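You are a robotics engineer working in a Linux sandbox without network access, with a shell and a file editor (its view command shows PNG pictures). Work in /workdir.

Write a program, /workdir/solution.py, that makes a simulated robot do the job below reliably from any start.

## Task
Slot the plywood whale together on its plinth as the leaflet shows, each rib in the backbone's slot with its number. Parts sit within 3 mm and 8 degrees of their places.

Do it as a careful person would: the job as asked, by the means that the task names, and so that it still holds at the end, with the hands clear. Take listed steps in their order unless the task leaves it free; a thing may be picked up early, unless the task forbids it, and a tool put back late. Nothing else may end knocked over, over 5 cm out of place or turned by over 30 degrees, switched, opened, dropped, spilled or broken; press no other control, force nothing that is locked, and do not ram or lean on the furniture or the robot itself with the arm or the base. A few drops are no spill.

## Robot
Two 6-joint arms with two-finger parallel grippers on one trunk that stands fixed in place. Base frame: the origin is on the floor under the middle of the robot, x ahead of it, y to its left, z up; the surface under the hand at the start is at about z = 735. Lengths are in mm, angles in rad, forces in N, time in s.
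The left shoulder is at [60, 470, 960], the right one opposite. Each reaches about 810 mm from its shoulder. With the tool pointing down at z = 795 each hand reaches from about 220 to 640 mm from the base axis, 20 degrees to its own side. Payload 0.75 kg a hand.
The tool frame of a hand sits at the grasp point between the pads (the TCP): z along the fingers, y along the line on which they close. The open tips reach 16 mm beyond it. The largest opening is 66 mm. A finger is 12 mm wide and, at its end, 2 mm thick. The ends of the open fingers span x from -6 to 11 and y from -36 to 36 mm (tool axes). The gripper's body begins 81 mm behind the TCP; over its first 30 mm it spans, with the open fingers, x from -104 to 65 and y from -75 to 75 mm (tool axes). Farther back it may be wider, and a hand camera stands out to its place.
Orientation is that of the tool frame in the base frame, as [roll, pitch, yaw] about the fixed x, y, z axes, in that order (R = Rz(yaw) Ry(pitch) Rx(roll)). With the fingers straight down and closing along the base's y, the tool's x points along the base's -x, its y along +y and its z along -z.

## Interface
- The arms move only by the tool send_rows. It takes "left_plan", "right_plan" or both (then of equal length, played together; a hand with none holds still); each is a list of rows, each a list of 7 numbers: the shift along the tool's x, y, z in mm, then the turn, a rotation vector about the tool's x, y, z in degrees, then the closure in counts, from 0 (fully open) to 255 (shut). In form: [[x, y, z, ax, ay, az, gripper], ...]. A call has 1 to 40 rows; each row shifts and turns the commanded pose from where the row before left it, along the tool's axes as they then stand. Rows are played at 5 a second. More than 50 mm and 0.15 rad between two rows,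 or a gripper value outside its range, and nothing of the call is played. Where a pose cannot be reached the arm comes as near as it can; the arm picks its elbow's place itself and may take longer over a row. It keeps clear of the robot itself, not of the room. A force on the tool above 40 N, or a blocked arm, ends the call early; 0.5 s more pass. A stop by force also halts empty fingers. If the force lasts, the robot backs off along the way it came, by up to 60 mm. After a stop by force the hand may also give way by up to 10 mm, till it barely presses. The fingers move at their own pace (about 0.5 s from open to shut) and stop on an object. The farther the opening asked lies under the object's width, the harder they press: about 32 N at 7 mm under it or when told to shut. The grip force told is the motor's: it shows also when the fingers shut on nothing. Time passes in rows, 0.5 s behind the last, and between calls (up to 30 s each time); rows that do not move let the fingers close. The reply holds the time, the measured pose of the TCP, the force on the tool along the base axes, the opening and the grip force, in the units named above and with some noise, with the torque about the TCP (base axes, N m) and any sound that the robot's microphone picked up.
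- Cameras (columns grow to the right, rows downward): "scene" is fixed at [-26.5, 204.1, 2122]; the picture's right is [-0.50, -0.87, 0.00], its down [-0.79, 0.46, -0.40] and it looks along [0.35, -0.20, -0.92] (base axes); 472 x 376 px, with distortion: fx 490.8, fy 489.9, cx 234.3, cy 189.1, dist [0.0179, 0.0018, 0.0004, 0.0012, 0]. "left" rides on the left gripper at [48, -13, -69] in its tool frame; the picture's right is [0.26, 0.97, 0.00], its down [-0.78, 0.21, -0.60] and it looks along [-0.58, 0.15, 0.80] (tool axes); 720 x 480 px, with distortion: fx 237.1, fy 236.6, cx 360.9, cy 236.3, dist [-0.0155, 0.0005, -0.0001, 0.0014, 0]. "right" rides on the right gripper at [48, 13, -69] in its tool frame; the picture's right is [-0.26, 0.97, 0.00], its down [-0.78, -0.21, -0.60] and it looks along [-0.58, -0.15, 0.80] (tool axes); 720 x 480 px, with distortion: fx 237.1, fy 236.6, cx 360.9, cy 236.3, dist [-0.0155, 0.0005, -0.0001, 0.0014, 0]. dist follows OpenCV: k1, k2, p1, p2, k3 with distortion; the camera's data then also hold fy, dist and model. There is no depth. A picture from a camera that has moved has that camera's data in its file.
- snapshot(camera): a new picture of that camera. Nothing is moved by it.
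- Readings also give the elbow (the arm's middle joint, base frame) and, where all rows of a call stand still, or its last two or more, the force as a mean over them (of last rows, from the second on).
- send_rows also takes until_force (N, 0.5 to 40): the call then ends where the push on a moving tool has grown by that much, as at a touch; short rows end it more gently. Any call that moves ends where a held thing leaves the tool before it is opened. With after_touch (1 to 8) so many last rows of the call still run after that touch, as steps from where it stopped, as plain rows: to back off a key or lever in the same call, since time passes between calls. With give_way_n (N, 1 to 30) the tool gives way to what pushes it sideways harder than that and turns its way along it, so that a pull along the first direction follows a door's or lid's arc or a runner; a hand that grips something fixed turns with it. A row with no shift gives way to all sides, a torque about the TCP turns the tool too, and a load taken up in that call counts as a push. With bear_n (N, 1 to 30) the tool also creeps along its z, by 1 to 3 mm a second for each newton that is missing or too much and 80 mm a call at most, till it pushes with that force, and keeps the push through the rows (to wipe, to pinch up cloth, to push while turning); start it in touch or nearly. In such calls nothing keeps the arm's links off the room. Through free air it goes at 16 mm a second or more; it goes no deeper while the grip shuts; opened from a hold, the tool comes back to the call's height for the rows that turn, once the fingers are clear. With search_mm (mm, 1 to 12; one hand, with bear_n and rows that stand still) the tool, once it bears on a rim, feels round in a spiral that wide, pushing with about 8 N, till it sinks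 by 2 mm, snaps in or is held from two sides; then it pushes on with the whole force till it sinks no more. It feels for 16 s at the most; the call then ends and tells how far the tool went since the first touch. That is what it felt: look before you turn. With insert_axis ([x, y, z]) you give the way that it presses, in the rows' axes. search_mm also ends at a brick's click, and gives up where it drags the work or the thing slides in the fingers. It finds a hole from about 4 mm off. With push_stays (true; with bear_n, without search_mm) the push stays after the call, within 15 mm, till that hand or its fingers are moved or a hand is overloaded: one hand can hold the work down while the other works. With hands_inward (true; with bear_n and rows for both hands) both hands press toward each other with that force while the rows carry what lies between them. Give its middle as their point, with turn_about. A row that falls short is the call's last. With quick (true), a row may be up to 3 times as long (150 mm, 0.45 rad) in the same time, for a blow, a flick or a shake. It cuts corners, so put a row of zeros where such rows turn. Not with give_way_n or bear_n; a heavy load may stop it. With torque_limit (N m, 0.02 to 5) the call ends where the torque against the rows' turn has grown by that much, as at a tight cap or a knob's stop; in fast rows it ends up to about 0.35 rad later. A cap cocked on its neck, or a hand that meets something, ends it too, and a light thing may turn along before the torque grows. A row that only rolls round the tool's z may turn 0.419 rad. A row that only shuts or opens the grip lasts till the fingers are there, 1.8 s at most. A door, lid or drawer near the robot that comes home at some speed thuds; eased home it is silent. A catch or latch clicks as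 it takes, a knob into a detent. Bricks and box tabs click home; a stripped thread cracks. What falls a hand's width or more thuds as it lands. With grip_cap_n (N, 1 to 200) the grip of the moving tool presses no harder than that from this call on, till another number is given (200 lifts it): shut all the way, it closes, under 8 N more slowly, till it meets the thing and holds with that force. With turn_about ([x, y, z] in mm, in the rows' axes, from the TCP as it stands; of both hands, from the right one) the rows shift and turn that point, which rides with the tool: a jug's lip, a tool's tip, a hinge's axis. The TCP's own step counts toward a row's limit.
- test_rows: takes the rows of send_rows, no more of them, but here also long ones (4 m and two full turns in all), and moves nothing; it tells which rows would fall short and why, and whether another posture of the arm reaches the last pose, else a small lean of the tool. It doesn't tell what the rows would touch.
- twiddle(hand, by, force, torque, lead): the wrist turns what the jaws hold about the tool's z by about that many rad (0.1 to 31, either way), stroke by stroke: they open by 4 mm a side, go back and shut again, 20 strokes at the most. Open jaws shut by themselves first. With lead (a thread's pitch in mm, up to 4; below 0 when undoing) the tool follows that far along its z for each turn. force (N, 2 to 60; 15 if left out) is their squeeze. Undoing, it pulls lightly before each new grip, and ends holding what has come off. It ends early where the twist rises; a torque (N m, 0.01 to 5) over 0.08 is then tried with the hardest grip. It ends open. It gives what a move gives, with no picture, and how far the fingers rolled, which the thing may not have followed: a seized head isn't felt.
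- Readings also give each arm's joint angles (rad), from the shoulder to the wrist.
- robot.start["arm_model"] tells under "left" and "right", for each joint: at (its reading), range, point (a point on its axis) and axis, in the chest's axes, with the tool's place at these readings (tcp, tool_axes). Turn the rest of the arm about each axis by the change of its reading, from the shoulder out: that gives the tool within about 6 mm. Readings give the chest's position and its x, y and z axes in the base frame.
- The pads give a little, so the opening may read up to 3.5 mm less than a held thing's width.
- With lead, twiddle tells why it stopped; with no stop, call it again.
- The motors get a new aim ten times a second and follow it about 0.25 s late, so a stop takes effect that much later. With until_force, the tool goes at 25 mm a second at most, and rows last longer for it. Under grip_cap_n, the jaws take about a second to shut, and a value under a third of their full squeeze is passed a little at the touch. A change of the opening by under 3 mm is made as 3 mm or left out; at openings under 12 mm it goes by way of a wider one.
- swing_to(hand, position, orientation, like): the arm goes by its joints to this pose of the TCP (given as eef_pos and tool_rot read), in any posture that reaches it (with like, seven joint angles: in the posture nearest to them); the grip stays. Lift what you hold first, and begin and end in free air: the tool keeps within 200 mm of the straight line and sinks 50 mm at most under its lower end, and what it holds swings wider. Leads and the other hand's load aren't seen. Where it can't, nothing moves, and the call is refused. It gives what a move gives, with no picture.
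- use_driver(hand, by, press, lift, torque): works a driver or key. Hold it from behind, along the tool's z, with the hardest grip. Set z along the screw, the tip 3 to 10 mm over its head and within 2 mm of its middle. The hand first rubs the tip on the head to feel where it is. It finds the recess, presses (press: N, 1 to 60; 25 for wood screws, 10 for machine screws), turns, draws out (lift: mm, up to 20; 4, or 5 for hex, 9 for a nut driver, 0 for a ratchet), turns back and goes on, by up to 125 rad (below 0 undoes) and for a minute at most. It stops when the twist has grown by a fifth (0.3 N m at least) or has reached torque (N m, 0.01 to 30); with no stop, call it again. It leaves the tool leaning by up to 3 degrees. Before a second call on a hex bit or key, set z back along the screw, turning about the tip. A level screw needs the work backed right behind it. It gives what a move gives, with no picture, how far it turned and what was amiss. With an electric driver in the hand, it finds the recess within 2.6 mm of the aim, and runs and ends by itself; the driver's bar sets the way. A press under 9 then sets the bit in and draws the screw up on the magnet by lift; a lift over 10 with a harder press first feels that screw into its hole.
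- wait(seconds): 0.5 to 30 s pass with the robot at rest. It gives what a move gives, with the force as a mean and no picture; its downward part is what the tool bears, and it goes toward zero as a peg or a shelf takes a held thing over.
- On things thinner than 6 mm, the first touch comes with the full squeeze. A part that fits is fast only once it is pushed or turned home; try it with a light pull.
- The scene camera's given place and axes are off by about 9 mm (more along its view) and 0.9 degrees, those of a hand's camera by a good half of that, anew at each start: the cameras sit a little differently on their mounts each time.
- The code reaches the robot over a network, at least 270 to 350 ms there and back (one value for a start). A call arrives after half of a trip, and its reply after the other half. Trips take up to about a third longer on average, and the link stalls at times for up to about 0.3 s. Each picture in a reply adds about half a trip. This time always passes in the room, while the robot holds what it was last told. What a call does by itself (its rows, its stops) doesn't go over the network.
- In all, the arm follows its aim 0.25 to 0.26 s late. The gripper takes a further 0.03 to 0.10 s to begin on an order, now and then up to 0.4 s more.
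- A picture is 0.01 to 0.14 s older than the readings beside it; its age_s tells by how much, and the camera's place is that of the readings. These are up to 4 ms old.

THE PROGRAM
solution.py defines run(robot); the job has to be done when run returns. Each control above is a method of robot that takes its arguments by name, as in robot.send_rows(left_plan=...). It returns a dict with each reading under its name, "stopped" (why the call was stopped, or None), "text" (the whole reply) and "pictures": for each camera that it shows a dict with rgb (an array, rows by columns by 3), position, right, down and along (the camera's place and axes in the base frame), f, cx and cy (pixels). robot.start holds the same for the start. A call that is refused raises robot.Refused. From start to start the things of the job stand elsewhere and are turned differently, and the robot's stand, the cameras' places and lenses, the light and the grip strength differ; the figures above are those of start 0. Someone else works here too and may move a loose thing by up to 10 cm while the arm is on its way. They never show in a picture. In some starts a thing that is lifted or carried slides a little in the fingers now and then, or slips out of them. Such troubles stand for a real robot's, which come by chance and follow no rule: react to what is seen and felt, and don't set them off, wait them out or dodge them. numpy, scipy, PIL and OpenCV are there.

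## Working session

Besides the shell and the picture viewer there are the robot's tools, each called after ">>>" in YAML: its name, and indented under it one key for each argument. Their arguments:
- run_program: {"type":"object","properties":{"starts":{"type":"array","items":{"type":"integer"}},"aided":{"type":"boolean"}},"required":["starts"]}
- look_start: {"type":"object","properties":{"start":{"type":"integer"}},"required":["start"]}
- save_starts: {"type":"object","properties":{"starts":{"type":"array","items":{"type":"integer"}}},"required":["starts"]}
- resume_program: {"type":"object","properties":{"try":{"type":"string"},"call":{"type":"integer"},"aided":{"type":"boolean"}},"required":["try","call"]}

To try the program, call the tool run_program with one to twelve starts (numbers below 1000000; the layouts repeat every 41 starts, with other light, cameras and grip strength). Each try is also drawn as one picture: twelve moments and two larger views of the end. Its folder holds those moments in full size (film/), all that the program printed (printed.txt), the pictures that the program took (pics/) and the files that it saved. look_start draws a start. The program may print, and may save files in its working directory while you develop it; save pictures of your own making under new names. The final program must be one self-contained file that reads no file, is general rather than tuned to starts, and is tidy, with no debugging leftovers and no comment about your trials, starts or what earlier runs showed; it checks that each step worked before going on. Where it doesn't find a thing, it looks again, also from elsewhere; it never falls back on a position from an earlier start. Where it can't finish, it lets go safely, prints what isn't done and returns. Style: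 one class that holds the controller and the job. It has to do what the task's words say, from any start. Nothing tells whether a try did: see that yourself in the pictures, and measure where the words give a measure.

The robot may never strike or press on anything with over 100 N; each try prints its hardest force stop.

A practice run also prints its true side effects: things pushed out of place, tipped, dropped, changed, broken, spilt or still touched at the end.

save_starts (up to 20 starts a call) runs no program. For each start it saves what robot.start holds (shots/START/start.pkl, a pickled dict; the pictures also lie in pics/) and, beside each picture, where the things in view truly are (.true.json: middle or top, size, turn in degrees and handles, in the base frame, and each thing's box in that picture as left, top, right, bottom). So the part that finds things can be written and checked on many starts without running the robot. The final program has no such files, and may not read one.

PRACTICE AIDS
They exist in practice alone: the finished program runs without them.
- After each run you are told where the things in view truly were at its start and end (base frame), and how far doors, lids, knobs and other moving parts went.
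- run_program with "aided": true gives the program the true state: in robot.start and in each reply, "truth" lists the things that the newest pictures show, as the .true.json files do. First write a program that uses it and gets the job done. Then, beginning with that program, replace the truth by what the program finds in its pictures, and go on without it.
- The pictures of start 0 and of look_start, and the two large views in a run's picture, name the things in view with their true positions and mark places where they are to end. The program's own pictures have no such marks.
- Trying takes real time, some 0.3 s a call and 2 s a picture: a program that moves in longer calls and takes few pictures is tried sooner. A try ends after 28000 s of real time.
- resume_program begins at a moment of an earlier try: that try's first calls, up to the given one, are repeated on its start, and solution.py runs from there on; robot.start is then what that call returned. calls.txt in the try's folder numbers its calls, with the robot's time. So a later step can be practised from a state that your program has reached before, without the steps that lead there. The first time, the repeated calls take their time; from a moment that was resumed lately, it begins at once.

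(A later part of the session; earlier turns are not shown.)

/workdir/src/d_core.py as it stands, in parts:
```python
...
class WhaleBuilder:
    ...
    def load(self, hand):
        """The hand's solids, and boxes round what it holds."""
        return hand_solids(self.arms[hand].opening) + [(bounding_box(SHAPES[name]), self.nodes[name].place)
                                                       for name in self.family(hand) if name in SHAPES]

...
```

```bash
cd /workdir; ls; ls src; wc -l src/*; grep "^locate\|^found" runs/037_*/log.txt | cut -c1-200 | head -120
```

```text
F.pkl
G6.pkl
ba2.py
base.py
bone.pkl
bone2.pkl
build.sh
cal.pkl
cal2.pkl
cams.pkl
cm.py
dev.py
ed.py
ex_a.py
ex_b.py
ex_c.py
ex_d.py
ex_e.py
ex_f.py
exp
fake.py
fing.pkl
fluke.pkl
fv.py
held.pkl
id1.py
id2.py
id3.py
id4.py
id5.py
ih.sh
ja.py
jp.py
jumps.py
kin.py
lg.sh
lib.py
mounts.pkl
mv.py
nx.sh
old
parts.pkl
parts.py
pics
pl.py
rackfr.pkl
rc.py
rk.py
runs
shots
shp.py
sl.py
sm.sh
solution.py
src
ss.py
st.py
start0
t.py
t2.py
t3.py
t4.py
v
vw.py
worlds.pkl
zm.py
a_geom.py
b_model.py
c_vision.py
d_core.py
e_plan.py
f_job.py
x_log.py
y_drop.py
y_move.py
y_surv.py
   305 src/a_geom.py
   262 src/b_model.py
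   317 src/c_vision.py
   358 src/d_core.py
   122 src/e_plan.py
   564 src/f_job.py
    53 src/x_log.py
    22 src/y_drop.py
    15 src/y_move.py
     7 src/y_surv.py
  2025 total
runs/037_start128/log.txt:locate plinth [0.13 0.99] [-65.25  38.79   0.     0.     0.    10.  ]
runs/037_start128/log.txt:locate plinth [0.87 0.87] [4.5 4.5 0.  0.  0.  0. ]
runs/037_start128/log.txt:locate rest [0.37 0.4  0.35 0.86 0.53 0.55] [ 88.18 -28.78   0.     0.     0.    -8.5 ]
runs/037_start128/log.txt:locate rest [0.84 0.55 0.59 0.84 0.55 0.59] [-0. -0.  0.  0.  0. -0.]
runs/037_start128/log.txt:locate plinth [0.94 0.94] [-0. -0.  0.  0.  0. -0.]
runs/037_start128/log.txt:locate left rack [0.08 0.9 ] [45.08 39.08  0.    0.    0.    3.  ]
runs/037_start128/log.txt:locate left rack [0.91 0.91] [-0.  0.  0.  0.  0. -0.]
runs/037_start128/log.txt:locate plinth [0.94 0.94] [-18.4    4.64   0.     0.     0.     1.5 ]
runs/037_start128/log.txt:locate right rack [0.11 0.84] [ 49.5 -21.    0.    0.    0.   -0. ]
runs/037_start128/log.txt:locate right rack [0.89 0.89] [ 1.5 -0.   0.   0.   0.   0. ]
runs/037_start128/log.txt:locate block [0.09 0.96] [19.91 33.84  0.    0.    0.   11.5 ]
runs/037_start128/log.txt:locate block [0.96 0.96] [-6.  -4.5  0.   0.   0.   0. ]
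runs/037_start128/log.txt:found plinth 0.11 [ 16.21 -16.06   0.     0.     0.    -3.  ]
runs/037_start128/log.txt:found rest 0.13 [54.83 12.36  0.    0.    0.    1.5 ]
runs/037_start128/log.txt:found block 0.32 [28.05 33.11  0.    0.    0.    6.  ]
runs/037_start128/log.txt:found left rack 0.46 [15.47 -4.42  0.    0.    0.   -0.  ]
runs/037_start128/log.txt:found right rack 0.77 [49.96  7.32  0.    0.    0.    1.5 ]
runs/037_start136/log.txt:locate plinth [0.36 0.96] [129.54 -26.07   0.     0.     0.   -10.  ]
runs/037_start136/log.txt:locate plinth [0.87 0.87] [-22.68  24.94   0.     0.     0.    10.  ]
runs/037_start136/log.txt:locate rest [0.47 0.83 0.4  0.82 0.45 0.48] [-38.97   6.49   0.     0.     0.     1.5 ]
runs/037_start136/log.txt:locate plinth [0.87 0.87] [11.09 -0.97  0.    0.    0.   -3.5 ]
runs/037_start136/log.txt:locate left rack [0.27 0.88] [10.54 57.    0.    0.    0.    1.5 ]
runs/037_start136/log.txt:locate left rack [0.87 0.87] [ 0.  0.  0.  0.  0. -0.]
runs/037_start136/log.txt:locate plinth [0.96 0.96] [-9.   1.5  0.   0.   0.   1.5]
runs/037_start136/log.txt:locate right rack [0.06 0.82] [-57.47 -30.63   0.     0.     0.     2.  ]
runs/037_start136/log.txt:locate right rack [0.87 0.87] [0. 0. 0. 0. 0. 0.]
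runs/037_start136/log.txt:locate block [0.08 0.92] [-5.12 75.52  0.    0.    0.   -8.5 ]
runs/037_start136/log.txt:locate block [0.94 0.94] [ 1.5  0.   0.   0.   0.  -0. ]
runs/037_start136/log.txt:found plinth 0.85 [-5.85  2.93  0.    0.    0.   -0.  ]
runs/037_start136/log.txt:found rest 0.86 [ 2.94  5.44  0.    0.    0.   -1.5 ]
runs/037_start136/log.txt:found block 0.91 [ 0.04 -5.62  0.    0.    0.    1.5 ]
runs/037_start136/log.txt:found left rack 0.78 [-5.95  2.98 -0.    0.    0.    0.  ]
runs/037_start136/log.txt:found right rack 0.79 [ 3.12 -3.12  0.    0.    0.   -0.  ]
runs/037_start164/log.txt:locate plinth [0.16 0.86] [ 47.63 -41.33   0.     0.     0.     3.5 ]
runs/037_start164/log.txt:locate plinth [0.96 0.96] [6.42 7.22 0.   0.   0.   7.  ]
runs/037_start164/log.txt:locate rest [0.22 0.15 0.54 0.86 0.5  0.58] [ 55.49 -25.95   0.     0.     0.    -1.5 ]
runs/037_start164/log.txt:locate rest [0.9  0.56 0.65 0.9  0.56 0.65] [ 0. -0.  0.  0.  0.  0.]
runs/037_start164/log.txt:locate plinth [0.98 0.98] [-1.56 -0.    0.    0.    0.    0.  ]
runs/037_start164/log.txt:locate left rack [0.13 0.91] [ -0.9  118.34  -0.     0.     0.   -18.  ]
runs/037_start164/log.txt:locate left rack [0.95 0.95] [-0.  0.  0.  0.  0.  0.]
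runs/037_start164/log.txt:locate plinth [0.99 0.99] [1.53 0.   0.   0.   0.   0.  ]
runs/037_start164/log.txt:locate right rack [0.89 0.89] [ 11.19 -26.54  -0.     0.     0.    -3.5 ]
runs/037_start164/log.txt:locate block [0.1  0.93] [  7.67  53.46  -0.     0.     0.   -10.  ]
runs/037_start164/log.txt:locate block [0.92 0.92] [ 0. -0.  0.  0.  0.  0.]
runs/037_start164/log.txt:found plinth 0.83 [-9.4  15.66  0.    0.    0.    0.  ]
runs/037_start164/log.txt:found rest 0.91 [-0.  0.  0.  0.  0.  0.]
runs/037_start164/log.txt:found block 0.87 [-0.04 -0.    0.    0.    0.    1.5 ]
runs/037_start164/log.txt:found left rack 0.82 [-3.25  0.    0.    0.    0.   -0.  ]
runs/037_start164/log.txt:found right rack 0.8 [ 3.42 -0.    0.    0.    0.    0.  ]
runs/037_start168/log.txt:locate plinth [0.09 0.91] [-21.44  69.33   0.     0.     0.     7.  ]
runs/037_start168/log.txt:locate plinth [0.92 0.92] [ 4.5  3.   0.   0.   0.  -0. ]
runs/037_start168/log.txt:locate rest [0.9  0.58 0.91 0.89 0.59 0.6 ] [ 1.5 -3.   0.   0.   0.   0. ]
runs/037_start168/log.txt:locate plinth [0.86 0.86] [1.5 0.  0.  0.  0.  0. ]
runs/037_start168/log.txt:locate left rack [0.89 0.89] [-3. 18.  0.  0.  0.  0.]
runs/037_start168/log.txt:locate plinth [0.88 0.88] [-0.56 -5.97  0.    0.    0.   -3.5 ]
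runs/037_start168/log.txt:locate right rack [0.37 0.9 ] [-22.28 -65.81   0.     0.     0.    -6.5 ]
runs/037_start168/log.txt:locate right rack [0.86 0.86] [-0. -0. -0.  0.  0.  0.]
runs/037_start168/log.txt:locate block [0.16 0.93] [31.65 67.5   0.    0.    0.    3.  ]
runs/037_start168/log.txt:locate block [0.93 0.89] [ 1.5 -1.5  0.   0.   0.   0. ]
runs/037_start168/log.txt:found plinth 0.83 [-12.15  -3.04  -0.     0.     0.    -0.  ]
runs/037_start168/log.txt:found rest 0.8 [3.03 0.   0.   0.   0.   0.  ]
runs/037_start168/log.txt:found block 0.89 [-3.01  3.01  0.    0.    0.    0.  ]
runs/037_start168/log.txt:found left rack 0.75 [ 5.9  0.   0.   0.   0.  -0. ]
runs/037_start168/log.txt:found right rack 0.75 [-6.44  0.    0.    0.    0.    0.  ]
runs/037_start171/log.txt:locate plinth [0.14 0.98] [-118.54   39.64    0.      0.      0.      1.5 ]
runs/037_start171/log.txt:locate plinth [0.9  0.91] [-1.5 -3.   0.   0.   0.   0. ]
runs/037_start171/log.txt:locate rest [0.34 0.32 0.34 0.95 0.61 0.59] [ 94.97 -17.74   0.     0.     0.     3.5 ]
runs/037_start171/log.txt:locate rest [0.92 0.49 0.59 0.92 0.49 0.59] [-0. -0.  0.  0.  0.  0.]
runs/037_start171/log.txt:locate plinth [0.99 0.99] [-0.  0.  0.  0.  0.  0.]
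runs/037_start171/log.txt:locate left rack [0.15 0.97] [51.04 63.    0.    0.    0.    1.5 ]
runs/037_start171/log.txt:locate left rack [0.97 0.97] [0. 0. 0. 0. 0. 0.]
runs/037_start171/log.txt:locate plinth [0.95 0.95] [ 1.55  1.55 -0.    0.    0.    1.5 ]
runs/037_start171/log.txt:locate right rack [0.12 0.87] [ 71.52 -26.32   0.     0.     0.   -10.  ]
runs/037_start171/log.txt:locate right rack [0.86 0.86] [-0. -0.  0.  0.  0.  0.]
runs/037_start171/log.txt:locate block [0.1  0.95] [42.15 52.5   0.    0.    0.    3.  ]
runs/037_start171/log.txt:locate block [0.94 0.94] [0. 0. 0. 0. 0. 0.]
runs/037_start171/log.txt:found plinth 0.72 [ 45.68 -14.2    0.     0.     0.     1.5 ]
runs/037_start171/log.txt:found rest 0.86 [-16.35   5.45   0.     0.     0.     0.  ]
runs/037_start171/log.txt:found block 0.85 [-2.65  8.04  0.    0.    0.   -1.5 ]
runs/037_start171/log.txt:found left rack 0.73 [9.99 0.   0.   0.   0.   0.  ]
runs/037_start171/log.txt:found right rack 0.66 [-18.62  -6.98  -0.     0.     0.     0.  ]
runs/037_start172/log.txt:locate plinth [0.24 0.96] [ 20.11 -95.45   0.     0.     0.     8.5 ]
runs/037_start172/log.txt:locate plinth [0.94 0.94] [-1.5 -0.   0.   0.   0.  -0. ]
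runs/037_start172/log.txt:locate rest [0.61 0.94 0.52 0.94 0.59 0.6 ] [-32.66 -12.57   0.     0.     0.    -6.5 ]
runs/037_start172/log.txt:locate plinth [0.97 0.97] [0. 0. 0. 0. 0. 0.]
runs/037_start172/log.txt:locate left rack [0.1  0.98] [-28.77  32.63   0.     0.     0.    -5.  ]
runs/037_start172/log.txt:locate left rack [0.97 0.97] [ 0.  0.  0.  0.  0. -0.]
runs/037_start172/log.txt:locate plinth [0.99 1.  ] [ 18.13 -15.15   0.     0.     0.     1.5 ]
runs/037_start172/log.txt:locate right rack [0.34 0.9 ] [  0.04 -49.46   0.     0.     0.    -1.5 ]
runs/037_start172/log.txt:locate right rack [0.95 0.95] [-0.  0. -0.  0.  0.  0.]
runs/037_start172/log.txt:locate block [0.3  0.89] [37.65 35.85  0.    0.    0.   -5.  ]
runs/037_start172/log.txt:locate block [0.9  0.92] [-0.04 -0.    0.    0.    0.   -1.5 ]
runs/037_start172/log.txt:found plinth 0.84 [ -0.   -32.95  -0.     0.     0.     1.5 ]
runs/037_start172/log.txt:found rest 0.87 [14.9   5.52  0.    0.    0.   -1.5 ]
runs/037_start172/log.txt:found block 0.89 [-5.8  -0.01 -0.    0.    0.   -1.5 ]
runs/037_start172/log.txt:found left rack 0.78 [-3.17 -3.17  0.    0.    0.    0.  ]
runs/037_start172/log.txt:found right rack 0.81 [ 0. -0.  0.  0.  0.  0.]
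runs/037_start173/log.txt:locate plinth [0.34 0.97] [-44.8   30.02   0.     0.     0.     8.5 ]
runs/037_start173/log.txt:locate plinth [0.91 0.91] [1.5 3.  0.  0.  0.  0. ]
runs/037_start173/log.txt:locate rest [0.94 0.92 0.6  0.93 0.62 0.61] [-1.5 -7.5  0.   0.   0.   0. ]
runs/037_start173/log.txt:locate plinth [0.98 0.98] [ 0.  0. -0.  0.  0.  0.]
runs/037_start173/log.txt:locate left rack [0.17 0.94] [-18.12  42.5    0.     0.     0.    11.5 ]
runs/037_start173/log.txt:locate left rack [0.95 0.95] [0. 0. 0. 0. 0. 0.]
runs/037_start173/log.txt:locate plinth [0.96 0.96] [15.61 22.19  0.    0.    0.    3.5 ]
runs/037_start173/log.txt:locate right rack [0.12 0.98] [   0.21 -103.57    0.      0.      0.    -11.5 ]
runs/037_start173/log.txt:locate right rack [0.89 0.89] [0. 0. 0. 0. 0. 0.]
runs/037_start173/log.txt:locate block [0.08 0.93] [72.33 55.24  0.    0.    0.   -6.5 ]
runs/037_start173/log.txt:locate block [0.94 0.94] [-6. -6.  0.  0.  0. -0.]
runs/037_start173/log.txt:found plinth 0.82 [15.28 -9.17 -0.    0.    0.   -0.  ]
runs/037_start173/log.txt:found rest 0.93 [-3.11 -0.    0.    0.    0.    0.  ]
runs/037_start173/log.txt:found block 0.9 [ 0.   -2.96  0.    0.    0.    0.  ]
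runs/037_start173/log.txt:found left rack 0.86 [-6.41  0.    0.    0.    0.    0.  ]
runs/037_start173/log.txt:found right rack 0.83 [ 6.39  0.    0.    0.    0.   -0.  ]
runs/037_start175/log.txt:locate plinth [0.59 0.96] [-38.84  31.11   0.     0.     0.     1.5 ]
runs/037_start175/log.txt:locate plinth [0.91 0.91] [ 1.5  3.  -0.   0.   0.   0. ]
runs/037_start175/log.txt:locate rest [0.93 0.37 0.26 0.89 0.57 0.89] [ -5.97 -29.55   0.     0.     0.     1.5 ]
runs/037_start175/log.txt:locate plinth [0.98 0.98] [0. 0. 0. 0. 0. 0.]
runs/037_start175/log.txt:locate left rack [0.96 0.96] [ 18.04 -13.46   0.     0.     0.    -1.5 ]
runs/037_start175/log.txt:locate plinth [0.94 0.93] [-4.03 11.69  0.    0.    0.    5.  ]
runs/037_start175/log.txt:locate right rack [0.05 0.92] [47.84 38.82  0.    0.    0.    6.5 ]
```

```bash
cd /workdir; cat src/f_job.py
```

```text
    # ------------------------------------------------------------ finding the kit

    @staticmethod
    def play_of(name):
        """How loosely a part sits in a slot."""
        if name == "fluke":
            return spread((1, 0.3, 1), (0.5, 2, 0.5))
        if name == "backbone":
            return spread((1, 0.2, 0.3), (0.7, 0.15, 0.15))
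        return spread((0.3, 0.15, 0.2), (0.7, 0.4, 0.25))

    def carriers(self, name):
        """A thing and all that it stands on, down to the table or a hand."""
        parent = self.nodes[name].parent
        return [name] + (self.carriers(parent) if parent in SHAPES else [])

    def held_by(self, hand):
        return [name for name in self.family(hand) if name in SHAPES]

    def allow_for(self, name, size):
        """Allows that a thing has slid in the fingers, in its slot or over the table by about `size` mm."""
        node = self.nodes[name]
        if node.parent in HANDS:
            wobble = min(size, 1) if self.arms[node.parent].grasp.width < 7 else size
            self.loosen(name, spread((size, 0.05 * wobble, size), (0.2 * wobble, 2 * size, 0.2 * wobble)), inv(node.place) @ PAD)
        elif name in STATIONS:
            self.loosen(name, spread((1, 1, 0), (0, 0, 0.4)) * size)
        elif node.parent is None:
            self.loosen(name, spread(0.5, 1) * size, move(*SHAPES[name].points.mean(0)))
        else:
            self.loosen(name, self.play_of(name) * size / 3)
            if node.parent == SEATS[name][0]:
                self.loosen(name, spread((0, 0, 0.5), (0, 0.4, 0)) * size)

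    def look(self, hand, *names):
        """Corrects the estimate by a picture from a hand, and checks that these things are where it has them.

        Where one of them, or what it stands on, or the hand's load is not met as expected, a wider fit is tried.
        Gives the edge samples of the fit.
        """
        keys = list(dict.fromkeys(key for name in (*names, *self.held_by(hand)) for key in self.carriers(name)))
        wanted = list(dict.fromkeys(member for key in keys for member in self.family(key)))
        for name in wanted:
            if self.nodes[name].parent:
                self.loosen(name, spread(0.05, 0.05))

        def share(samples, key):
            own = samples.names == key
            return share_met(samples.hit[own]) if own.sum() > 20 else family_share(samples, key)

        def family_share(samples, key):
            return share_met(samples.hit[np.isin(samples.names, self.family(key))])

        view, before = self.picture(hand), self.remember()
        best = self.register(view, wanted)
        for size in (3, 10):
            doubtful = [key for key in keys if share(best, key) < 0.6]
            if not doubtful:
                break
            kept = self.remember()
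            self.recall(before)
            for key in doubtful:
                self.allow_for(key, size)
            again = self.register(view, wanted)
            if sum(max(share(again, key), 0.45) - max(share(best, key), 0.45) for key in keys) > 0.15:
                best = again
            else:
                self.recall(kept)
        say('   shares', *[f'{key.replace(" ", "")}:{share(best, key):.2f}/{(best.names == key).sum()}' for key in keys if share(best, key) < 0.7])
        for key in reversed(keys):
            if max(share(best, key), family_share(best, key)) < 0.28 and key not in self.held_by(hand):
                self.recall(before)
                self.missing.add(key)
                raise Trouble(f"the {key} is not where it was")
        return best

    def park(self, hand):
        tool = facing((300, SIDE[hand] * 560, 1000), 0)
        if apart(self.where(hand), tool) > 50:
            self.travel(hand, tool)

    def view_from(self, hand, target, distance, yaw, pitch, back=0):
        """Points a hand at a target, or from `back` mm nearer past it; turns and leans it otherwise where it must."""
        changes = sorted(product((0, -20, -40, -60), (0, 10, -10, 20, 30, 45), (0, 50, 100)), key=np.linalg.norm)
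        tools = (facing(target, distance, SIDE[hand] * (yaw + inward), pitch + lean) @ move(back + nearer)
                 for inward, lean, nearer in changes)
        tool = next((tool for tool in tools if self.margin(hand, tool) > 3), None)
        if tool is None:
            raise OutOfReach(f"the {hand} hand cannot look that far")
        self.park(OTHER[hand])
        self.travel(hand, tool, None if self.held_by(hand) else 66)

    def match(self, view, name):
        """Fits a thing on the table to a view, about its estimate or by its likeness; gives the share met and the fit.

        The backbone on its rest looks much the same one slot farther on, so that is tried as well.
        """
        _, span, angle = STATIONS[name]
        before, fits = self.remember(), []
        places = self.where(name), self.search(view, name, span, np.arange(-angle, angle + 1, 5))[1]
        for place, along in product(places, (0, -24, 24) if name == "rest" else (0,)):
            if apart(self.where(name), place @ move(along)) > 10:
                self.allow_for(name, 15)
            self.observe(name, view.eye, place @ move(along), spread(6, 2.5))
            fits.append((share_met(self.register(view, self.family(name)).hit), self.remember()))
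            self.recall(before)
        say('locate', name, np.round([fit[0] for fit in fits], 2), deg(inv(places[0]) @ places[1]))
        return best_of(fits)

    def locate(self, name, hand=None):
        """Looks down on and around where a thing is expected, till it shows well in the middle of a view."""
        around = iter(((0, 70), (0, -70), (90, 0), (-90, 0), (0, 0)))
        aside = (0, 0)
        for distance, yaw, pitch in ((280, 0, 0), (240, -10, 5), (290, -15, 20), (200, -35, 15), (240, 0, 0)):
            aim = self.where(name) @ move(*aside)
            middle = apply(aim, SHAPES[name].points.mean(0))
            eye = hand or HANDS[int(middle[1] < 0)]
            self.view_from(eye, middle, distance, yaw, pitch, 60)
            share, memory = self.match(self.picture(eye), name)
            aside = (0, 0) if share > 0.6 else next(around)
            if share > 0.6:
                self.recall(memory)
            if share > 0.75 and np.linalg.norm((self.where(name) - aim)[:3, 3]) < 40:
                self.missing.discard(name)
                return
        self.missing.add(name)
        raise Trouble(f"the {name} is not to be found")

    def expect(self, *names):
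        """Puts things where the search for them begins, with their parts in them; the leaflet stands behind the rest."""
        for name in names:
            guess, span, angle = STATIONS[name]
            place = self.where("plinth") @ move(*guess) if guess else move(460, 20, TABLE_TOP) @ turn("z", -90)
            self.attach(name, None, place, spread((*span, 0), (0, 0, angle)))
            for part, (store, spot, _) in STORES.items():
                if store == name:
                    self.attach(part, name, spot, self.play_of(part))
        self.attach("leaflet", None, self.where("rest") @ move(0, 28), np.zeros(6))

    def survey(self):
        """Finds the plinth, the racks and the rest of the kit, and by them how the scene camera sits."""
        for hand in HANDS:
            self.calibrate_fingers(hand)
            self.park(hand)
        view = self.picture("scene")
        self.expect(*STATIONS)
        self.locate("plinth")
        self.expect(*[name for name in STATIONS if name != "plinth"])
        self.locate("rest")
        self.expect()
        for hand in HANDS:
            self.locate("plinth", hand)
            for distance, yaw, pitch in ((170, -30, 20), (130, -60, 15), (130, -90, 30), (130, 0, 30)):
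                self.view_from(hand, apply(self.where("plinth"), (-SIDE[hand] * 70, 0, 20)), distance, yaw, pitch)
                self.look(hand, "plinth")
            self.locate(hand + " rack")
        self.locate("block")
        for name in STATIONS:
            score, place = self.search(view, name, 45, [0])
            say('found', name, round(score, 2), deg(inv(self.where(name)) @ place))
            if score > 0.55:
                self.observe(name, view.eye, place, spread(4, 2))

    def survey_again(self):
        """Looks from above whether anything on the table has been moved, and finds it anew if so."""
        for hand in HANDS:
            self.park(hand)
        view = self.picture("scene")
        names = [name for name in STATIONS if name == "plinth" or len(self.family(name)) > 1]
        for name in names:
            score, place = self.search(view, name, 130, np.arange(-45, 46, 5))
            say('found again', name, round(score, 2), deg(inv(self.where(name)) @ place))
            if score > 0.5 and apart(self.where(name), place) > 15:
                self.attach(name, None, place, spread((100, 100, 0), (0, 0, 20)))
                self.observe(name, view.eye, place, spread(4, 2))
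                self.missing.add(name)
            else:
                self.allow_for(name, 3)
        for name in names:
            if name in self.missing:
                self.locate(name)

    def guesses(self, view, name, spot):
        """Where a part may be, as (trust, parent, place, spread): as estimated, in its store or its seat,
        askew there, or fallen near a spot, on the table or on something flat."""
        node, centre = self.nodes[name], SHAPES[name].points.mean(0)
        others = [(shape, place) for other, shape, place in self.bodies(view, []) if other != name]
        others.append((SHAPES["leaflet"], self.where("leaflet")))
        guesses = [(1, *STORES[name][:2], spread(1.5, 2)), (1, *SEATS[name][:2], spread((1, 1, 3), 2)),
                   (0.7, node.parent, node.place, spread(2, 3))]
        for (parent, place, _), along in product((STORES[name], SEATS[name]), (-22, 0, 22)):
            guesses.append((0.6, None, self.where(parent) @ place @ move(along, 0, 6), spread((7, 1, 4), (3, 7, 1))))
        for height in (0, 18):
            place = lying_place(view, self.where(view.eye), others, name, move(*spot, TABLE_TOP + height))
            if height == 0 or self.over_slab(apply(place, centre)):
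                guesses += [(0.9, None, place, spread((3, 1, 3), (1.5, 3, 1.5))), (0.5, None, place, spread(6, 12))]
            guesses.append((0.5, None, move(z=height) @ self.where(name), spread(8, 8)))
        return guesses

    def over_slab(self, point):
        return any(gap(SHAPES[name], apply(inv(self.where(name)), point[None])) < 10 for name in STATIONS if name in CONVEX)

    def recognise(self, view, name, spot):
        """Takes the guess that fits a view best, if any does well; the things that are in place fix the view first."""
        self.register(view, [other for station in STATIONS for other in self.family(station) if other not in self.missing])
        before = self.remember()
        best = (0, before)
        for trust, parent, place, sigma in self.guesses(view, name, spot):
            self.attach(name, parent, place, sigma, move(*SHAPES[name].points.mean(0)))
            hits = self.register(view, [name]).hit
            say('  guess', parent, hits.sum(), len(hits), deg(self.where(name)))
            best = best_of([best, (trust * (hits.sum() - 0.6 * len(hits) - 5), self.remember())])
            self.recall(before)
        self.recall(best[1])
        return best[0] > 0

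    def glimpse(self, name, spot, yaw):
        """Looks down on a spot of the table, if a hand can; tells whether a part shows there."""
        hand = HANDS[int(spot[1] < 0)]
        try:
            self.view_from(hand, (*spot, TABLE_TOP + 60), 150, yaw, 10, 30)
        except OutOfReach:
            return False
        return self.recognise(self.picture(hand), name, spot)

    def find_part(self, name):
        """Looks for a part where it was last, at its store and its seat, and then all over the table.

        It counts as found when it shows again from another side.
        """
        last, store = self.where(name)[:2, 3], (self.where(STORES[name][0]) @ STORES[name][1])[:2, 3]
        views = [(last, 0), (last, -60), (store, 0), (self.seat(name)[:2, 3], -30)]
        views += [(spot, 0) for spot in sorted(TABLE_SPOTS, key=lambda spot: np.linalg.norm(spot - last))[:16]]
        for spot, yaw in views:
            if self.glimpse(name, spot, yaw):
                spot = self.where(name)[:2, 3]
                if any(self.glimpse(name, spot, other) for other in (-45, 15, -80) if abs(other - yaw) > 20):
                    self.missing.discard(name)
                    return
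        raise Trouble(f"the {name} is not to be found")

    # ------------------------------------------------------------ handling a part

    def holds(self, hand):
        arm = self.arms[hand]
        return arm.grasp is not None and -max(3, arm.grasp.width / 6) < arm.opening - arm.grasp.width < 3

    def roomy_opening(self, hand, name, grasp, tool):
        """An opening that leaves the fingers about as far from a part as from its neighbours."""
        obstacles = self.obstacles(hand, [name])
        extras = [extra for extra in (18, 14, 11, 8) if extra <= grasp.slack
                  and self.clearance(hand_solids(grasp.width + extra), tool, obstacles) > extra / 3]
        return grasp.width + max(extras, default=min(grasp.slack, 7))

    def grip(self, hand, name, grasp, way):
        """Comes in along `way`, looking, and shuts the fingers on a part; checks that they have it."""
        def goal(back):
            return move(*(-back * way)) @ self.where(name) @ grasp.tool @ PAD

        arm = self.arms[hand]
        arm.way_out = -way
        for back, stride in ((30, 15), (14, 7), (5, 4), (0, 3)):
            self.look(hand, name)
            self.advance(hand, PAD, goal(back), way, stride, back > 10)
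            if (goal(back) - self.where(hand) @ PAD)[:3, 3] @ way > 2.2 + back / 4:
                raise Trouble(f"the fingers do not get to the {name}")
        self.trim(hand, PAD, goal(0), way, 1.2)
        say('   grip miss', deg(inv(goal(0)) @ self.where(hand) @ PAD))
        arm.grasp = grasp
        self.play(hand, [], 0, still=3)
        if not self.holds(hand):
            raise Trouble(f"the fingers have missed the {name}")
        place = PAD @ twist(untwist(inv(self.where(hand) @ PAD) @ goal(0)) * (1, 0, 1, 0, 1, 0)) @ inv(grasp.tool @ PAD)
        sigma = spread((1, 0.25, 1), (0.6, 2, 0.5)) if grasp.width < 7 else spread((1, 0.7, 1), (2.5, 2, 2))
        self.attach(name, hand, place, sigma, inv(place) @ PAD)

    def let_go(self, hand, name):
        """Opens the fingers and draws the hand out."""
        arm = self.arms[hand]
        grasp, arm.grasp = arm.grasp, None
        if grasp.axial:
            arm.way_out = -self.where(hand)[:3, 2]
        self.relax(hand)
        self.play(hand, [], self.roomy_opening(hand, name, grasp, self.where(hand)), still=3)
        self.back_off(hand, 26)

    def reach_for(self, hand, name, grasp):
        tool = self.where(name) @ grasp.tool
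        way = tool[:3, 2] if grasp.axial else -UP
        self.park(OTHER[hand])
        self.travel(hand, raised(self.arms[hand], move(*(-85 * way)) @ tool, 0), self.roomy_opening(hand, name, grasp, tool))
        self.grip(hand, name, grasp, way)
        self.arms[hand].way_out = UP

    def pick(self, hand, name, grasp):
        below = self.carriers(name)[1:]
        self.reach_for(hand, name, grasp)
        for thing in below:
            self.allow_for(thing, 0.5)
        self.back_off(hand, 8 + (SEATS[name][2][0] if "plinth" in below else STORES[name][2]), 50)
        self.check_load(hand, name, *below)

    def check_load(self, hand, name, *others):
        if not self.holds(hand):
            raise Trouble(f"the {name} has slipped out of the fingers")
        self.look(hand, *others)
        say('   in hand', deg(inv(PAD) @ self.nodes[name].place @ self.arms[hand].grasp.tool @ PAD))

    def hand_over(self, hand, name, grasp, place):
        """Passes a part to this hand from the other, at a place in the air."""
        giver = OTHER[hand]
        self.park(hand)
        self.travel(giver, place @ inv(self.nodes[name].place))
        self.check_load(giver, name)
        tool = self.where(name) @ grasp.tool
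        self.travel(hand, tool @ move(z=-60), grasp.width + min(grasp.slack, 12))
        self.grip(hand, name, grasp, tool[:3, 2])
        self.arms[hand].way_out, self.arms[giver].way_out = None, -self.where(giver)[:3, 2]
        self.let_go(giver, name)
        self.park(giver)
        self.allow_for(name, 1)
        self.check_load(hand, name)

    def look_across(self, hand, name):
        """Sees from the free hand how a part lies in the other's fingers, whose own camera has it edge-on."""
        other = OTHER[hand]
        tool = self.facing_pose(other, name)
        path = None if tool is None else self.route(other, tool)
        say('   across', round(self.facing_merit), path is not None)
        if path:
            self.check_load(hand, name, SEATS[name][0])
            self.play(other, path, 66, 40, free=True)
            self.allow_for(name, 1.5)
            before = self.nodes[name].place
            self.look(other, name, SEATS[name][0])
            say('   crossed', deg(inv(PAD) @ self.nodes[name].place @ inv(before) @ PAD))
            self.play(other, path[::-1], None, 40, free=True)

    def steady(self, name, turned):
        """Sets the free hand's fingertips on the whale's back where a part might tip it."""
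        hand, support, _ = STEADY[name]
        tool = None if self.held_by(hand) else self.steadying_pose(name, turned)
        say('   steadying', tool is not None)
        if tool is not None:
            tips = inv(self.where(support)) @ tool @ PAD
            self.travel(hand, raised(self.arms[hand], tool, 60), 0)
            self.arms[hand].way_out = UP
            for height, stride in ((14, 12), (0, 4)):
                self.look(hand, support)
                self.advance(hand, PAD, move(z=height) @ self.where(support) @ tips, -UP, stride, height > 0)
            say('   steady miss', deg(inv(self.where(support) @ tips) @ self.where(hand) @ PAD))
        return tool is not None

    def touched(self, name):
        """Allows for what a part in the fingers, and the work that it has met, may have given."""
        self.allow_for(name, 0.6)
        self.allow_for("plinth", 0.4)
        if name == "backbone" or SEATS[name][0] == "backbone":
            for member in ("backbone", *LEG_SLOTS):
                if self.nodes[member].parent == "plinth":
                    self.loosen(member, self.play_of(member))
        if SEATS[name][0] == "backbone":
            self.loosen("backbone", spread(0, (0, 1, 0)), move(np.clip(SEATS[name][1][0, 3], *LEG_SLOTS.values())))

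    def lower(self, hand, name, turned):
        """Takes a held part through the mouths of its slots toward its seat; tells whether it is well inside."""
        parent, _, gates = SEATS[name]
        for height in (*[gate + 4 for gate in gates], max(gates[-1] - 7, 1), 1):
            for _ in range(2):
                above = self.where(name)[2, 3] - self.seat(name)[2, 3]
                if above < height + 1.5:
                    break
                free = height > gates[0]
                seat = self.seat(name) if above > gates[-1] - 3 else self.home(name)
                self.advance(hand, self.nodes[name].place, move(z=height) @ seat @ turned, -UP, 6 if free else 3, free)
                if not free:
                    self.touched(name)
                self.check_load(hand, name, parent)
                say('   at', round(height), deg(inv(move(z=height) @ self.seat(name) @ turned) @ self.where(name)),
                    'seat off', (self.seat(name) - self.home(name))[:3, 3])
            if self.where(name)[2, 3] - self.seat(name)[2, 3] > max(height + 3, gates[-1] - 5.5):
                return False
        return True

    def set_in(self, hand, name, turned):
        """Lowers a part into its seat, anew each time that it catches, and lets go."""
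        def goal(height):
            return move(z=height) @ self.seat(name) @ turned

        arm, (parent, spot, gates) = self.arms[hand], SEATS[name]
        self.park(OTHER[hand])
        self.travel(hand, raised(arm, goal(gates[0]) @ inv(self.nodes[name].place), 70))
        if name not in ("backbone", "fluke"):
            self.look_across(hand, name)
        steadied = name in STEADY and self.steady(name, turned)
        for _ in range(2):
            arm.way_out = UP
            self.check_load(hand, name, parent)
            self.advance(hand, self.nodes[name].place, goal(gates[0] + 18), -UP, 14)
            self.check_load(hand, name, parent)
            if self.lower(hand, name, turned):
                break
            self.back_off(hand, goal(gates[0] + 8)[2, 3] - self.where(name)[2, 3], 20)
            self.touched(name)
        else:
            raise Trouble(f"the {name} does not go into its seat")
        self.attach(name, parent, spot @ turned, self.play_of(name) * 2)
        self.let_go(hand, name)
        if steadied:
            self.back_off(OTHER[hand], 5, 55)
        self.loosen(name, spread((0, 0, 2), (0, 1.5, 0)))
        self.look(hand, name)
        say('   placed', deg(inv(spot @ turned) @ self.nodes[name].place), 'backbone', deg(inv(self.seat('backbone')) @ self.where('backbone')))

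    def put_down(self, hand):
        """Sets what a hand holds down on the freest place between a rack and the plinth or the backbone's rest."""
        arm, name, solids, obstacles = self.arms[hand], self.held_by(hand)[0], self.load(hand), self.obstacles(hand)
        corners = np.vstack([apply(place, shape.points) for shape, place in solids])
        spots = [between(self.where(side + " rack"), self.where(middle), part)[:2, 3]
                 for side, middle, part in product(HANDS, ("plinth", "rest"), np.arange(0.25, 0.7, 0.05))]
        tools = [facing((*spot, TABLE_TOP + 2), corners[:, 2].max(), yaw) for spot in spots for yaw in (0, -90, 90)]
        tool = max(tools, key=lambda tool: min(self.margin(hand, tool),
                                               self.clearance(solids, move(z=20) @ tool, obstacles)))
        self.travel(hand, raised(arm, tool, 60))
        arm.way_out = UP
        self.advance(hand, PAD, tool @ PAD, -UP, 8, False)
        self.attach(name, None, self.where(name), spread(5, 10))
        self.missing.add(name)
        self.let_go(hand, name)

    def draw_in_plinth(self):
        """Slides the plinth a little toward the robot, by the name plate that stands in it."""
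        name = "name plate"
        place, grasps = self.nodes[name].place, self.grasps[name]
        costs = {hand: self.efforts(hand, name, grasps, self.where(name), 0, 8) for hand in HANDS}
        _, hand, k = min((cost + grasp.cost, hand, k) for hand in HANDS for k, (cost, grasp) in enumerate(zip(costs[hand], grasps)))
        grasps[k].cost += 2
        self.pulls_left -= 1
        self.reach_for(hand, name, grasps[k])
        self.pulls_left = 0
        self.attach(name, "plinth", place, self.play_of(name))
        start, inward = self.where(hand), -self.where("plinth")[:3, 1]
        room = (self.where("block") - self.where("plinth"))[:3, 3] @ inward - 102
        for aim in range(5, 65, 5):
            self.steer(hand, PAD, move(*(inward * aim)) @ start @ PAD, inward, False)
            if (self.where(hand) - start)[:3, 3] @ inward > min(room, 30):
                break
        self.nodes["plinth"].place = move(*(self.where(hand) - start)[:2, 3]) @ self.where("plinth")
        self.allow_for("plinth", 5)
        self.let_go(hand, name)
        self.look(hand, name)

    # ------------------------------------------------------------ the job

    def seated(self, name):
        parent, spot, _ = SEATS[name]
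        node = self.nodes[name]
        return name not in self.missing and node.parent == parent and node.place[2, 3] - spot[2, 3] < 2.2

    def bring(self, name):
        """Takes a part from where it is, through one hand or more, into its seat."""
        for hand in HANDS:
            if self.held_by(hand) and name not in self.held_by(hand):
                self.put_down(hand)
        chain, turned = self.plan(name)
        say('=====', name, [(h, deg(g.tool @ PAD), g.width) for h, g, _ in chain])
        for _, grasp, _ in chain:
            grasp.cost += 2
        if self.nodes[name].parent not in HANDS:
            self.pick(chain[0][0], name, chain[0][1])
        for hand, grasp, place in chain[1:]:
            self.hand_over(hand, name, grasp, place)
        self.set_in(chain[-1][0], name, turned)

    def install(self, name):
        """Sees to one step; a plinth that stands far off is drawn in while it bears the first part alone."""
        if name in self.missing:
            self.find_part(name)
        if not self.seated(name):
            self.bring(name)
        if self.family("plinth")[1:] == [name] and self.seated(name) and self.pulls_left and self.where("plinth")[0, 3] > 480:
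            self.draw_in_plinth()

    def inspect(self):
        """Looks the whale over from both sides; a part whose edges are mostly not met counts as missing."""
        looks = []
        for hand in HANDS:
            for x, y, yaw, pitch in ((60, 0, -20, 30), (170, 0, -50, 30), (110, 50, -90, 10)):
                self.view_from(hand, apply(self.where("plinth"), (-SIDE[hand] * x, y, 90)), 130, yaw, pitch)
                looks.append(self.look(hand, "backbone"))
            self.park(hand)
        for name in SEATS:
            say('   pooled', name, round(share_met(np.concatenate([samples.hit[samples.names == name] for samples in looks])), 2), sum((s.names == name).sum() for s in looks))
            if share_met(np.concatenate([samples.hit[samples.names == name] for samples in looks])) < 0.35:
                self.missing.add(name)
        for name in SEATS:
            say('   final', name, min((deg(inv(self.home(name) @ turn("z", t)) @ self.where(name)) for t in (0, 180)), key=lambda d: abs(d[3:]).max()))

    def clear_hands(self):
        """Gets the hands out of their work after a step that failed; each keeps what it still holds."""
        for hand, arm in self.arms.items():
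            if self.held_by(hand) and not self.holds(hand):
                name = self.held_by(hand)[0]
                fall = apply(self.where(name), SHAPES[name].points)[:, 2].min() - TABLE_TOP
                self.attach(name, None, move(z=-fall) @ self.where(name), spread(5, 10))
                self.missing.add(name)
            if arm.grasp is not None and not self.held_by(hand):
                grasp, arm.grasp = arm.grasp, None
                self.play(hand, [], grasp.width + min(grasp.slack, 8), still=3)
            if arm.way_out is not None:
                self.back_off(hand, 30, 50)

    def undone(self):
        return [name for name in SEATS if name not in self.nodes or not self.seated(name)]

    def build(self):
        """Takes the steps in their order; after one that fails it clears the hands, looks anew and goes on."""
        attempts, surveyed, failed = Counter(), False, False
        while True:
            name = next(iter(self.undone()), None)
            attempts[name] += 1
            if attempts[name] > MOST_ATTEMPTS + (name == next(iter(SEATS))):
                return
            try:
                if failed:
                    self.clear_hands()
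                    if surveyed:
                        self.survey_again()
                failed = False
                if not surveyed:
                    self.survey()
                    surveyed = True
                elif name:
                    self.install(name)
                else:
                    self.inspect()
                    if not self.undone():
                        return
            except (Trouble, ValueError, cv2.error) as trouble:
                print(f"Trying again: {trouble}")
                failed = True
                if surveyed and name and self.nodes[name].parent not in HANDS:
                    self.missing.add(name)

    def finish(self):
        """Leaves the hands empty and clear, and tells what is not done."""
        for hand in HANDS:
            try:
                self.clear_hands()
                if self.held_by(hand):
                    self.put_down(hand)
                self.park(hand)
            except Trouble as trouble:
                print(f"The {hand} hand is not clear: {trouble}")
        print(f"Not in place: {', '.join(self.undone())}." if self.undone() else "The whale is built.")


def run(robot):
    builder = WhaleBuilder(robot)
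    try:
        builder.build()
    finally:
        builder.finish()
```

```bash
cd /workdir; cat src/y_surv.py src/x_log.py build.sh; ls runs/037_start128; grep "^found" runs/037_*/log.txt | awk '{print $1,$2,$3,$4}' | cut -c1-90 | awk '{ if ($NF+0 < 0.6 || $(NF-1)+0<0.6) print }' | head -0; python - <<'E'
import pickle,glob,numpy as np
W=pickle.load(open('worlds.pkl','rb'))
print(type(W), list(W.keys())[:3] if hasattr(W,'keys') else len(W))
print(W[0])
f=pickle.load(open('runs/037_start128/found.pkl','rb'))
print(f)
E
```

```text
def run(robot):
    b = Dev(robot)
    try:
        b.survey()
        pickle.dump({n: b.where(n) for n in STATIONS}, open('found.pkl', 'wb'))
    except Trouble as e: print('FAILED', e)


import pickle, os, re, traceback
np.set_printoptions(precision=2, suppress=True, linewidth=250)
def say(*a): print(*a, file=open('log.txt', 'a'))
def deg(p): t = untwist(p); return np.r_[t[:3], np.degrees(t[3:])]
class Dev(WhaleBuilder):
    n = 0
    def picture(self, camera, tag=''):
        v = super().picture(camera); v.n = self.n; self.n += 1; v.tag = tag; self.last_view = v
        self.dump(v); return v
    def dump(self, v):
        d = dict(vars(v)); d['rgb'] = cv2.imencode('.png', v.rgb.astype('u1'))[1]
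        d['where'] = {n: self.where(n) for n in self.nodes}; pass
        pickle.dump(d, open(f'view_{v.n:03d}.pkl', 'wb'))
    def register(self, view, wanted):
        view.before = getattr(view, 'before', None) or (self.remember(), {h: Record(**vars(a)) for h, a in self.arms.items()}, list(wanted))
        before = {n: inv(self.where(view.eye)) @ self.where(n) for n in wanted}
        s = super().register(view, wanted)
        say('  reg', view.n, view.eye, ' '.join(f'{n.replace(" ", "")}:{s.hit[s.names == n].sum()}/{(s.names == n).sum()}' for n in wanted if (s.names == n).any()),
            'moved', deg(inv(before[wanted[0]]) @ inv(self.where(view.eye)) @ self.where(wanted[0])))
        return s
    def look(self, *a, **k):
        try: return super().look(*a, **k)
        finally: self.dump(self.last_view)
    def steer(self, hand, focus, goal, way, free=True):
        super().steer(hand, focus, goal, way, free)
        e = self.where(hand) @ focus
        print(hand, int(free), *way.round(1), *(e - goal)[:3, 3].round(2), *np.degrees(rotvec(e @ inv(goal))).round(2), file=open('steer.txt', 'a'))
    def take_readings(self, reply):
        self.reply = reply; super().take_readings(reply)
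    def play(self, hand, commands, *a, **k):
        try: super().play(hand, commands, *a, **k)
        finally:
            r = self.reply; arm = self.arms[hand]
            say(hand[0], 't', r['t'], 'at', np.round(self.where(hand)[:3, 3], 1), 'lag', np.round(1000 * (joints_for(arm, arm.reading) - joints_for(arm, arm.command))).astype(int),
                'sag', np.round(1000 * arm.habits[:6]).astype(int), 'F', r[hand + '_wrist_force'], 'op', arm.opening, r['stopped'] or '', [l[:200] for l in r['text'].split('\n') if not re.match('(t:|left_|right_|left joints allow|right joints allow|chest|stops so|hardest|stopped|truth)', l)] or '')
def _trace(name):
    def f(self, *a, **k):
        say(' >', name, *[x for x in a if isinstance(x, (str, int, float)) and not isinstance(x, bool)])
        try: return getattr(WhaleBuilder, name)(self, *a, **k)
        except Trouble as e:
            if not getattr(e, 'said', 0): say('!! TROUBLE in', name, type(e).__name__, e); e.said = 1
            raise
    setattr(Dev, name, f)
for _n in 'advance back_off travel grip let_go pick hand_over steady set_in install draw_in_plinth clear_hands survey_again locate find_part put_down inspect'.split(): _trace(_n)
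def run(robot):
    b = Dev(robot)
    try: b.build()
    except Exception as e:
        say(traceback.format_exc()); print('EXC', repr(e))
        for c in ('scene', 'left', 'right'): b.picture(c)
    b.finish()
#!/bin/bash
cd /workdir; cat src/[a-w]_*.py > solution.py; for f in "$@"; do cat $f >> solution.py; done; python -c "import ast;ast.parse(open('solution.py').read())"
calls.txt
film
film.png
found.pkl
log.txt
pics
printed.txt
solution.py
view_000.pkl
view_001.pkl
view_002.pkl
view_003.pkl
view_004.pkl
view_005.pkl
view_006.pkl
view_007.pkl
view_008.pkl
view_009.pkl
view_010.pkl
view_011.pkl
view_012.pkl
view_013.pkl
view_014.pkl
view_015.pkl
view_016.pkl
view_017.pkl
view_018.pkl
view_019.pkl
view_020.pkl
view_021.pkl
view_022.pkl
view_023.pkl
view_024.pkl
view_025.pkl
view_026.pkl
<class 'dict'> [0, 1, 2]
{'plinth': array([[ 8.71557427e-02,  9.96194698e-01,  0.00000000e+00,
         4.18000000e+02],
       [-9.96194698e-01,  8.71557427e-02,  0.00000000e+00,
        -2.60000000e+01],
       [ 0.00000000e+00,  0.00000000e+00,  1.00000000e+00,
         7.35000000e+02],
       [ 0.00000000e+00,  0.00000000e+00,  0.00000000e+00,
         1.00000000e+00]]), 'rest': array([[ 5.23359562e-02,  9.98629535e-01,  0.00000000e+00,
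         5.45605499e+02],
       [-9.98629535e-01,  5.23359562e-02,  0.00000000e+00,
        -6.63065904e+01],
       [ 0.00000000e+00,  0.00000000e+00,  1.00000000e+00,
         7.35000000e+02],
       [ 0.00000000e+00,  0.00000000e+00,  0.00000000e+00,
         1.00000000e+00]]), 'block': array([[-8.71557427e-02,  9.96194698e-01,  0.00000000e+00,
         2.79147558e+02],
       [-9.96194698e-01, -8.71557427e-02,  0.00000000e+00,
        -7.93323350e+01],
       [ 0.00000000e+00,  0.00000000e+00,  1.00000000e+00,
         7.35000000e+02],
       [ 0.00000000e+00,  0.00000000e+00,  0.00000000e+00,
         1.00000000e+00]]), 'leaflet': array([[ 3.33806859e-01,  9.42641491e-01,  0.00000000e+00,
         7.05783768e+02],
       [-9.42641491e-01,  3.33806859e-01,  0.00000000e+00,
        -8.99058974e+01],
       [ 0.00000000e+00,  0.00000000e+00,  1.00000000e+00,
         7.35000000e+02],
       [ 0.00000000e+00,  0.00000000e+00,  0.00000000e+00,
         1.00000000e+00]]), 'left rack': array([[-1.81162429e-01,  9.83453189e-01,  0.00000000e+00,
         5.29050953e+02],
       [-9.83453189e-01, -1.81162429e-01,  0.00000000e+00,
         3.72442504e+02],
       [ 0.00000000e+00,  0.00000000e+00,  1.00000000e+00,
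         7.35000000e+02],
       [ 0.00000000e+00,  0.00000000e+00,  0.00000000e+00,
         1.00000000e+00]]), 'right rack': array([[ 6.95982628e-02,  9.97575101e-01,  0.00000000e+00,
         4.82328853e+02],
       [-9.97575101e-01,  6.95982628e-02,  0.00000000e+00,
        -3.91417124e+02],
       [ 0.00000000e+00,  0.00000000e+00,  1.00000000e+00,
         7.35000000e+02],
       [ 0.00000000e+00,  0.00000000e+00,  0.00000000e+00,
         1.00000000e+00]])}
{'plinth': array([[ 9.53712378e-02,  9.95441775e-01,  0.00000000e+00,
         4.92937573e+02],
       [-9.95441775e-01,  9.53712378e-02,  0.00000000e+00,
         5.67076457e+01],
       [ 0.00000000e+00,  0.00000000e+00,  1.00000000e+00,
         7.35000000e+02],
       [ 0.00000000e+00,  0.00000000e+00,  0.00000000e+00,
         1.00000000e+00]]), 'rest': array([[-4.39595705e-02,  9.99033311e-01,  0.00000000e+00,
         6.20629197e+02],
       [-9.99033311e-01, -4.39595705e-02,  0.00000000e+00,
        -1.81189064e+01],
       [ 0.00000000e+00,  0.00000000e+00,  1.00000000e+00,
         7.35000000e+02],
       [ 0.00000000e+00,  0.00000000e+00,  0.00000000e+00,
         1.00000000e+00]]), 'block': array([[ 2.99913880e-01,  9.53966280e-01,  0.00000000e+00,
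         3.41197580e+02],
       [-9.53966280e-01,  2.99913880e-01,  0.00000000e+00,
        -1.44990993e+01],
       [ 0.00000000e+00,  0.00000000e+00,  1.00000000e+00,
         7.35000000e+02],
       [ 0.00000000e+00,  0.00000000e+00,  0.00000000e+00,
         1.00000000e+00]]), 'left rack': array([[ 1.59804835e-01,  9.87148629e-01,  0.00000000e+00,
         5.35294669e+02],
       [-9.87148629e-01,  1.59804835e-01,  0.00000000e+00,
         3.96377565e+02],
       [ 0.00000000e+00,  0.00000000e+00,  1.00000000e+00,
         7.35000000e+02],
       [ 0.00000000e+00,  0.00000000e+00,  0.00000000e+00,
         1.00000000e+00]]), 'right rack': array([[ 9.75399211e-02,  9.95231613e-01,  0.00000000e+00,
         5.70052414e+02],
       [-9.95231613e-01,  9.75399211e-02,  0.00000000e+00,
        -3.51540423e+02],
       [ 0.00000000e+00,  0.00000000e+00,  1.00000000e+00,
         7.35000000e+02],
       [ 0.00000000e+00,  0.00000000e+00,  0.00000000e+00,
         1.00000000e+00]])}
```

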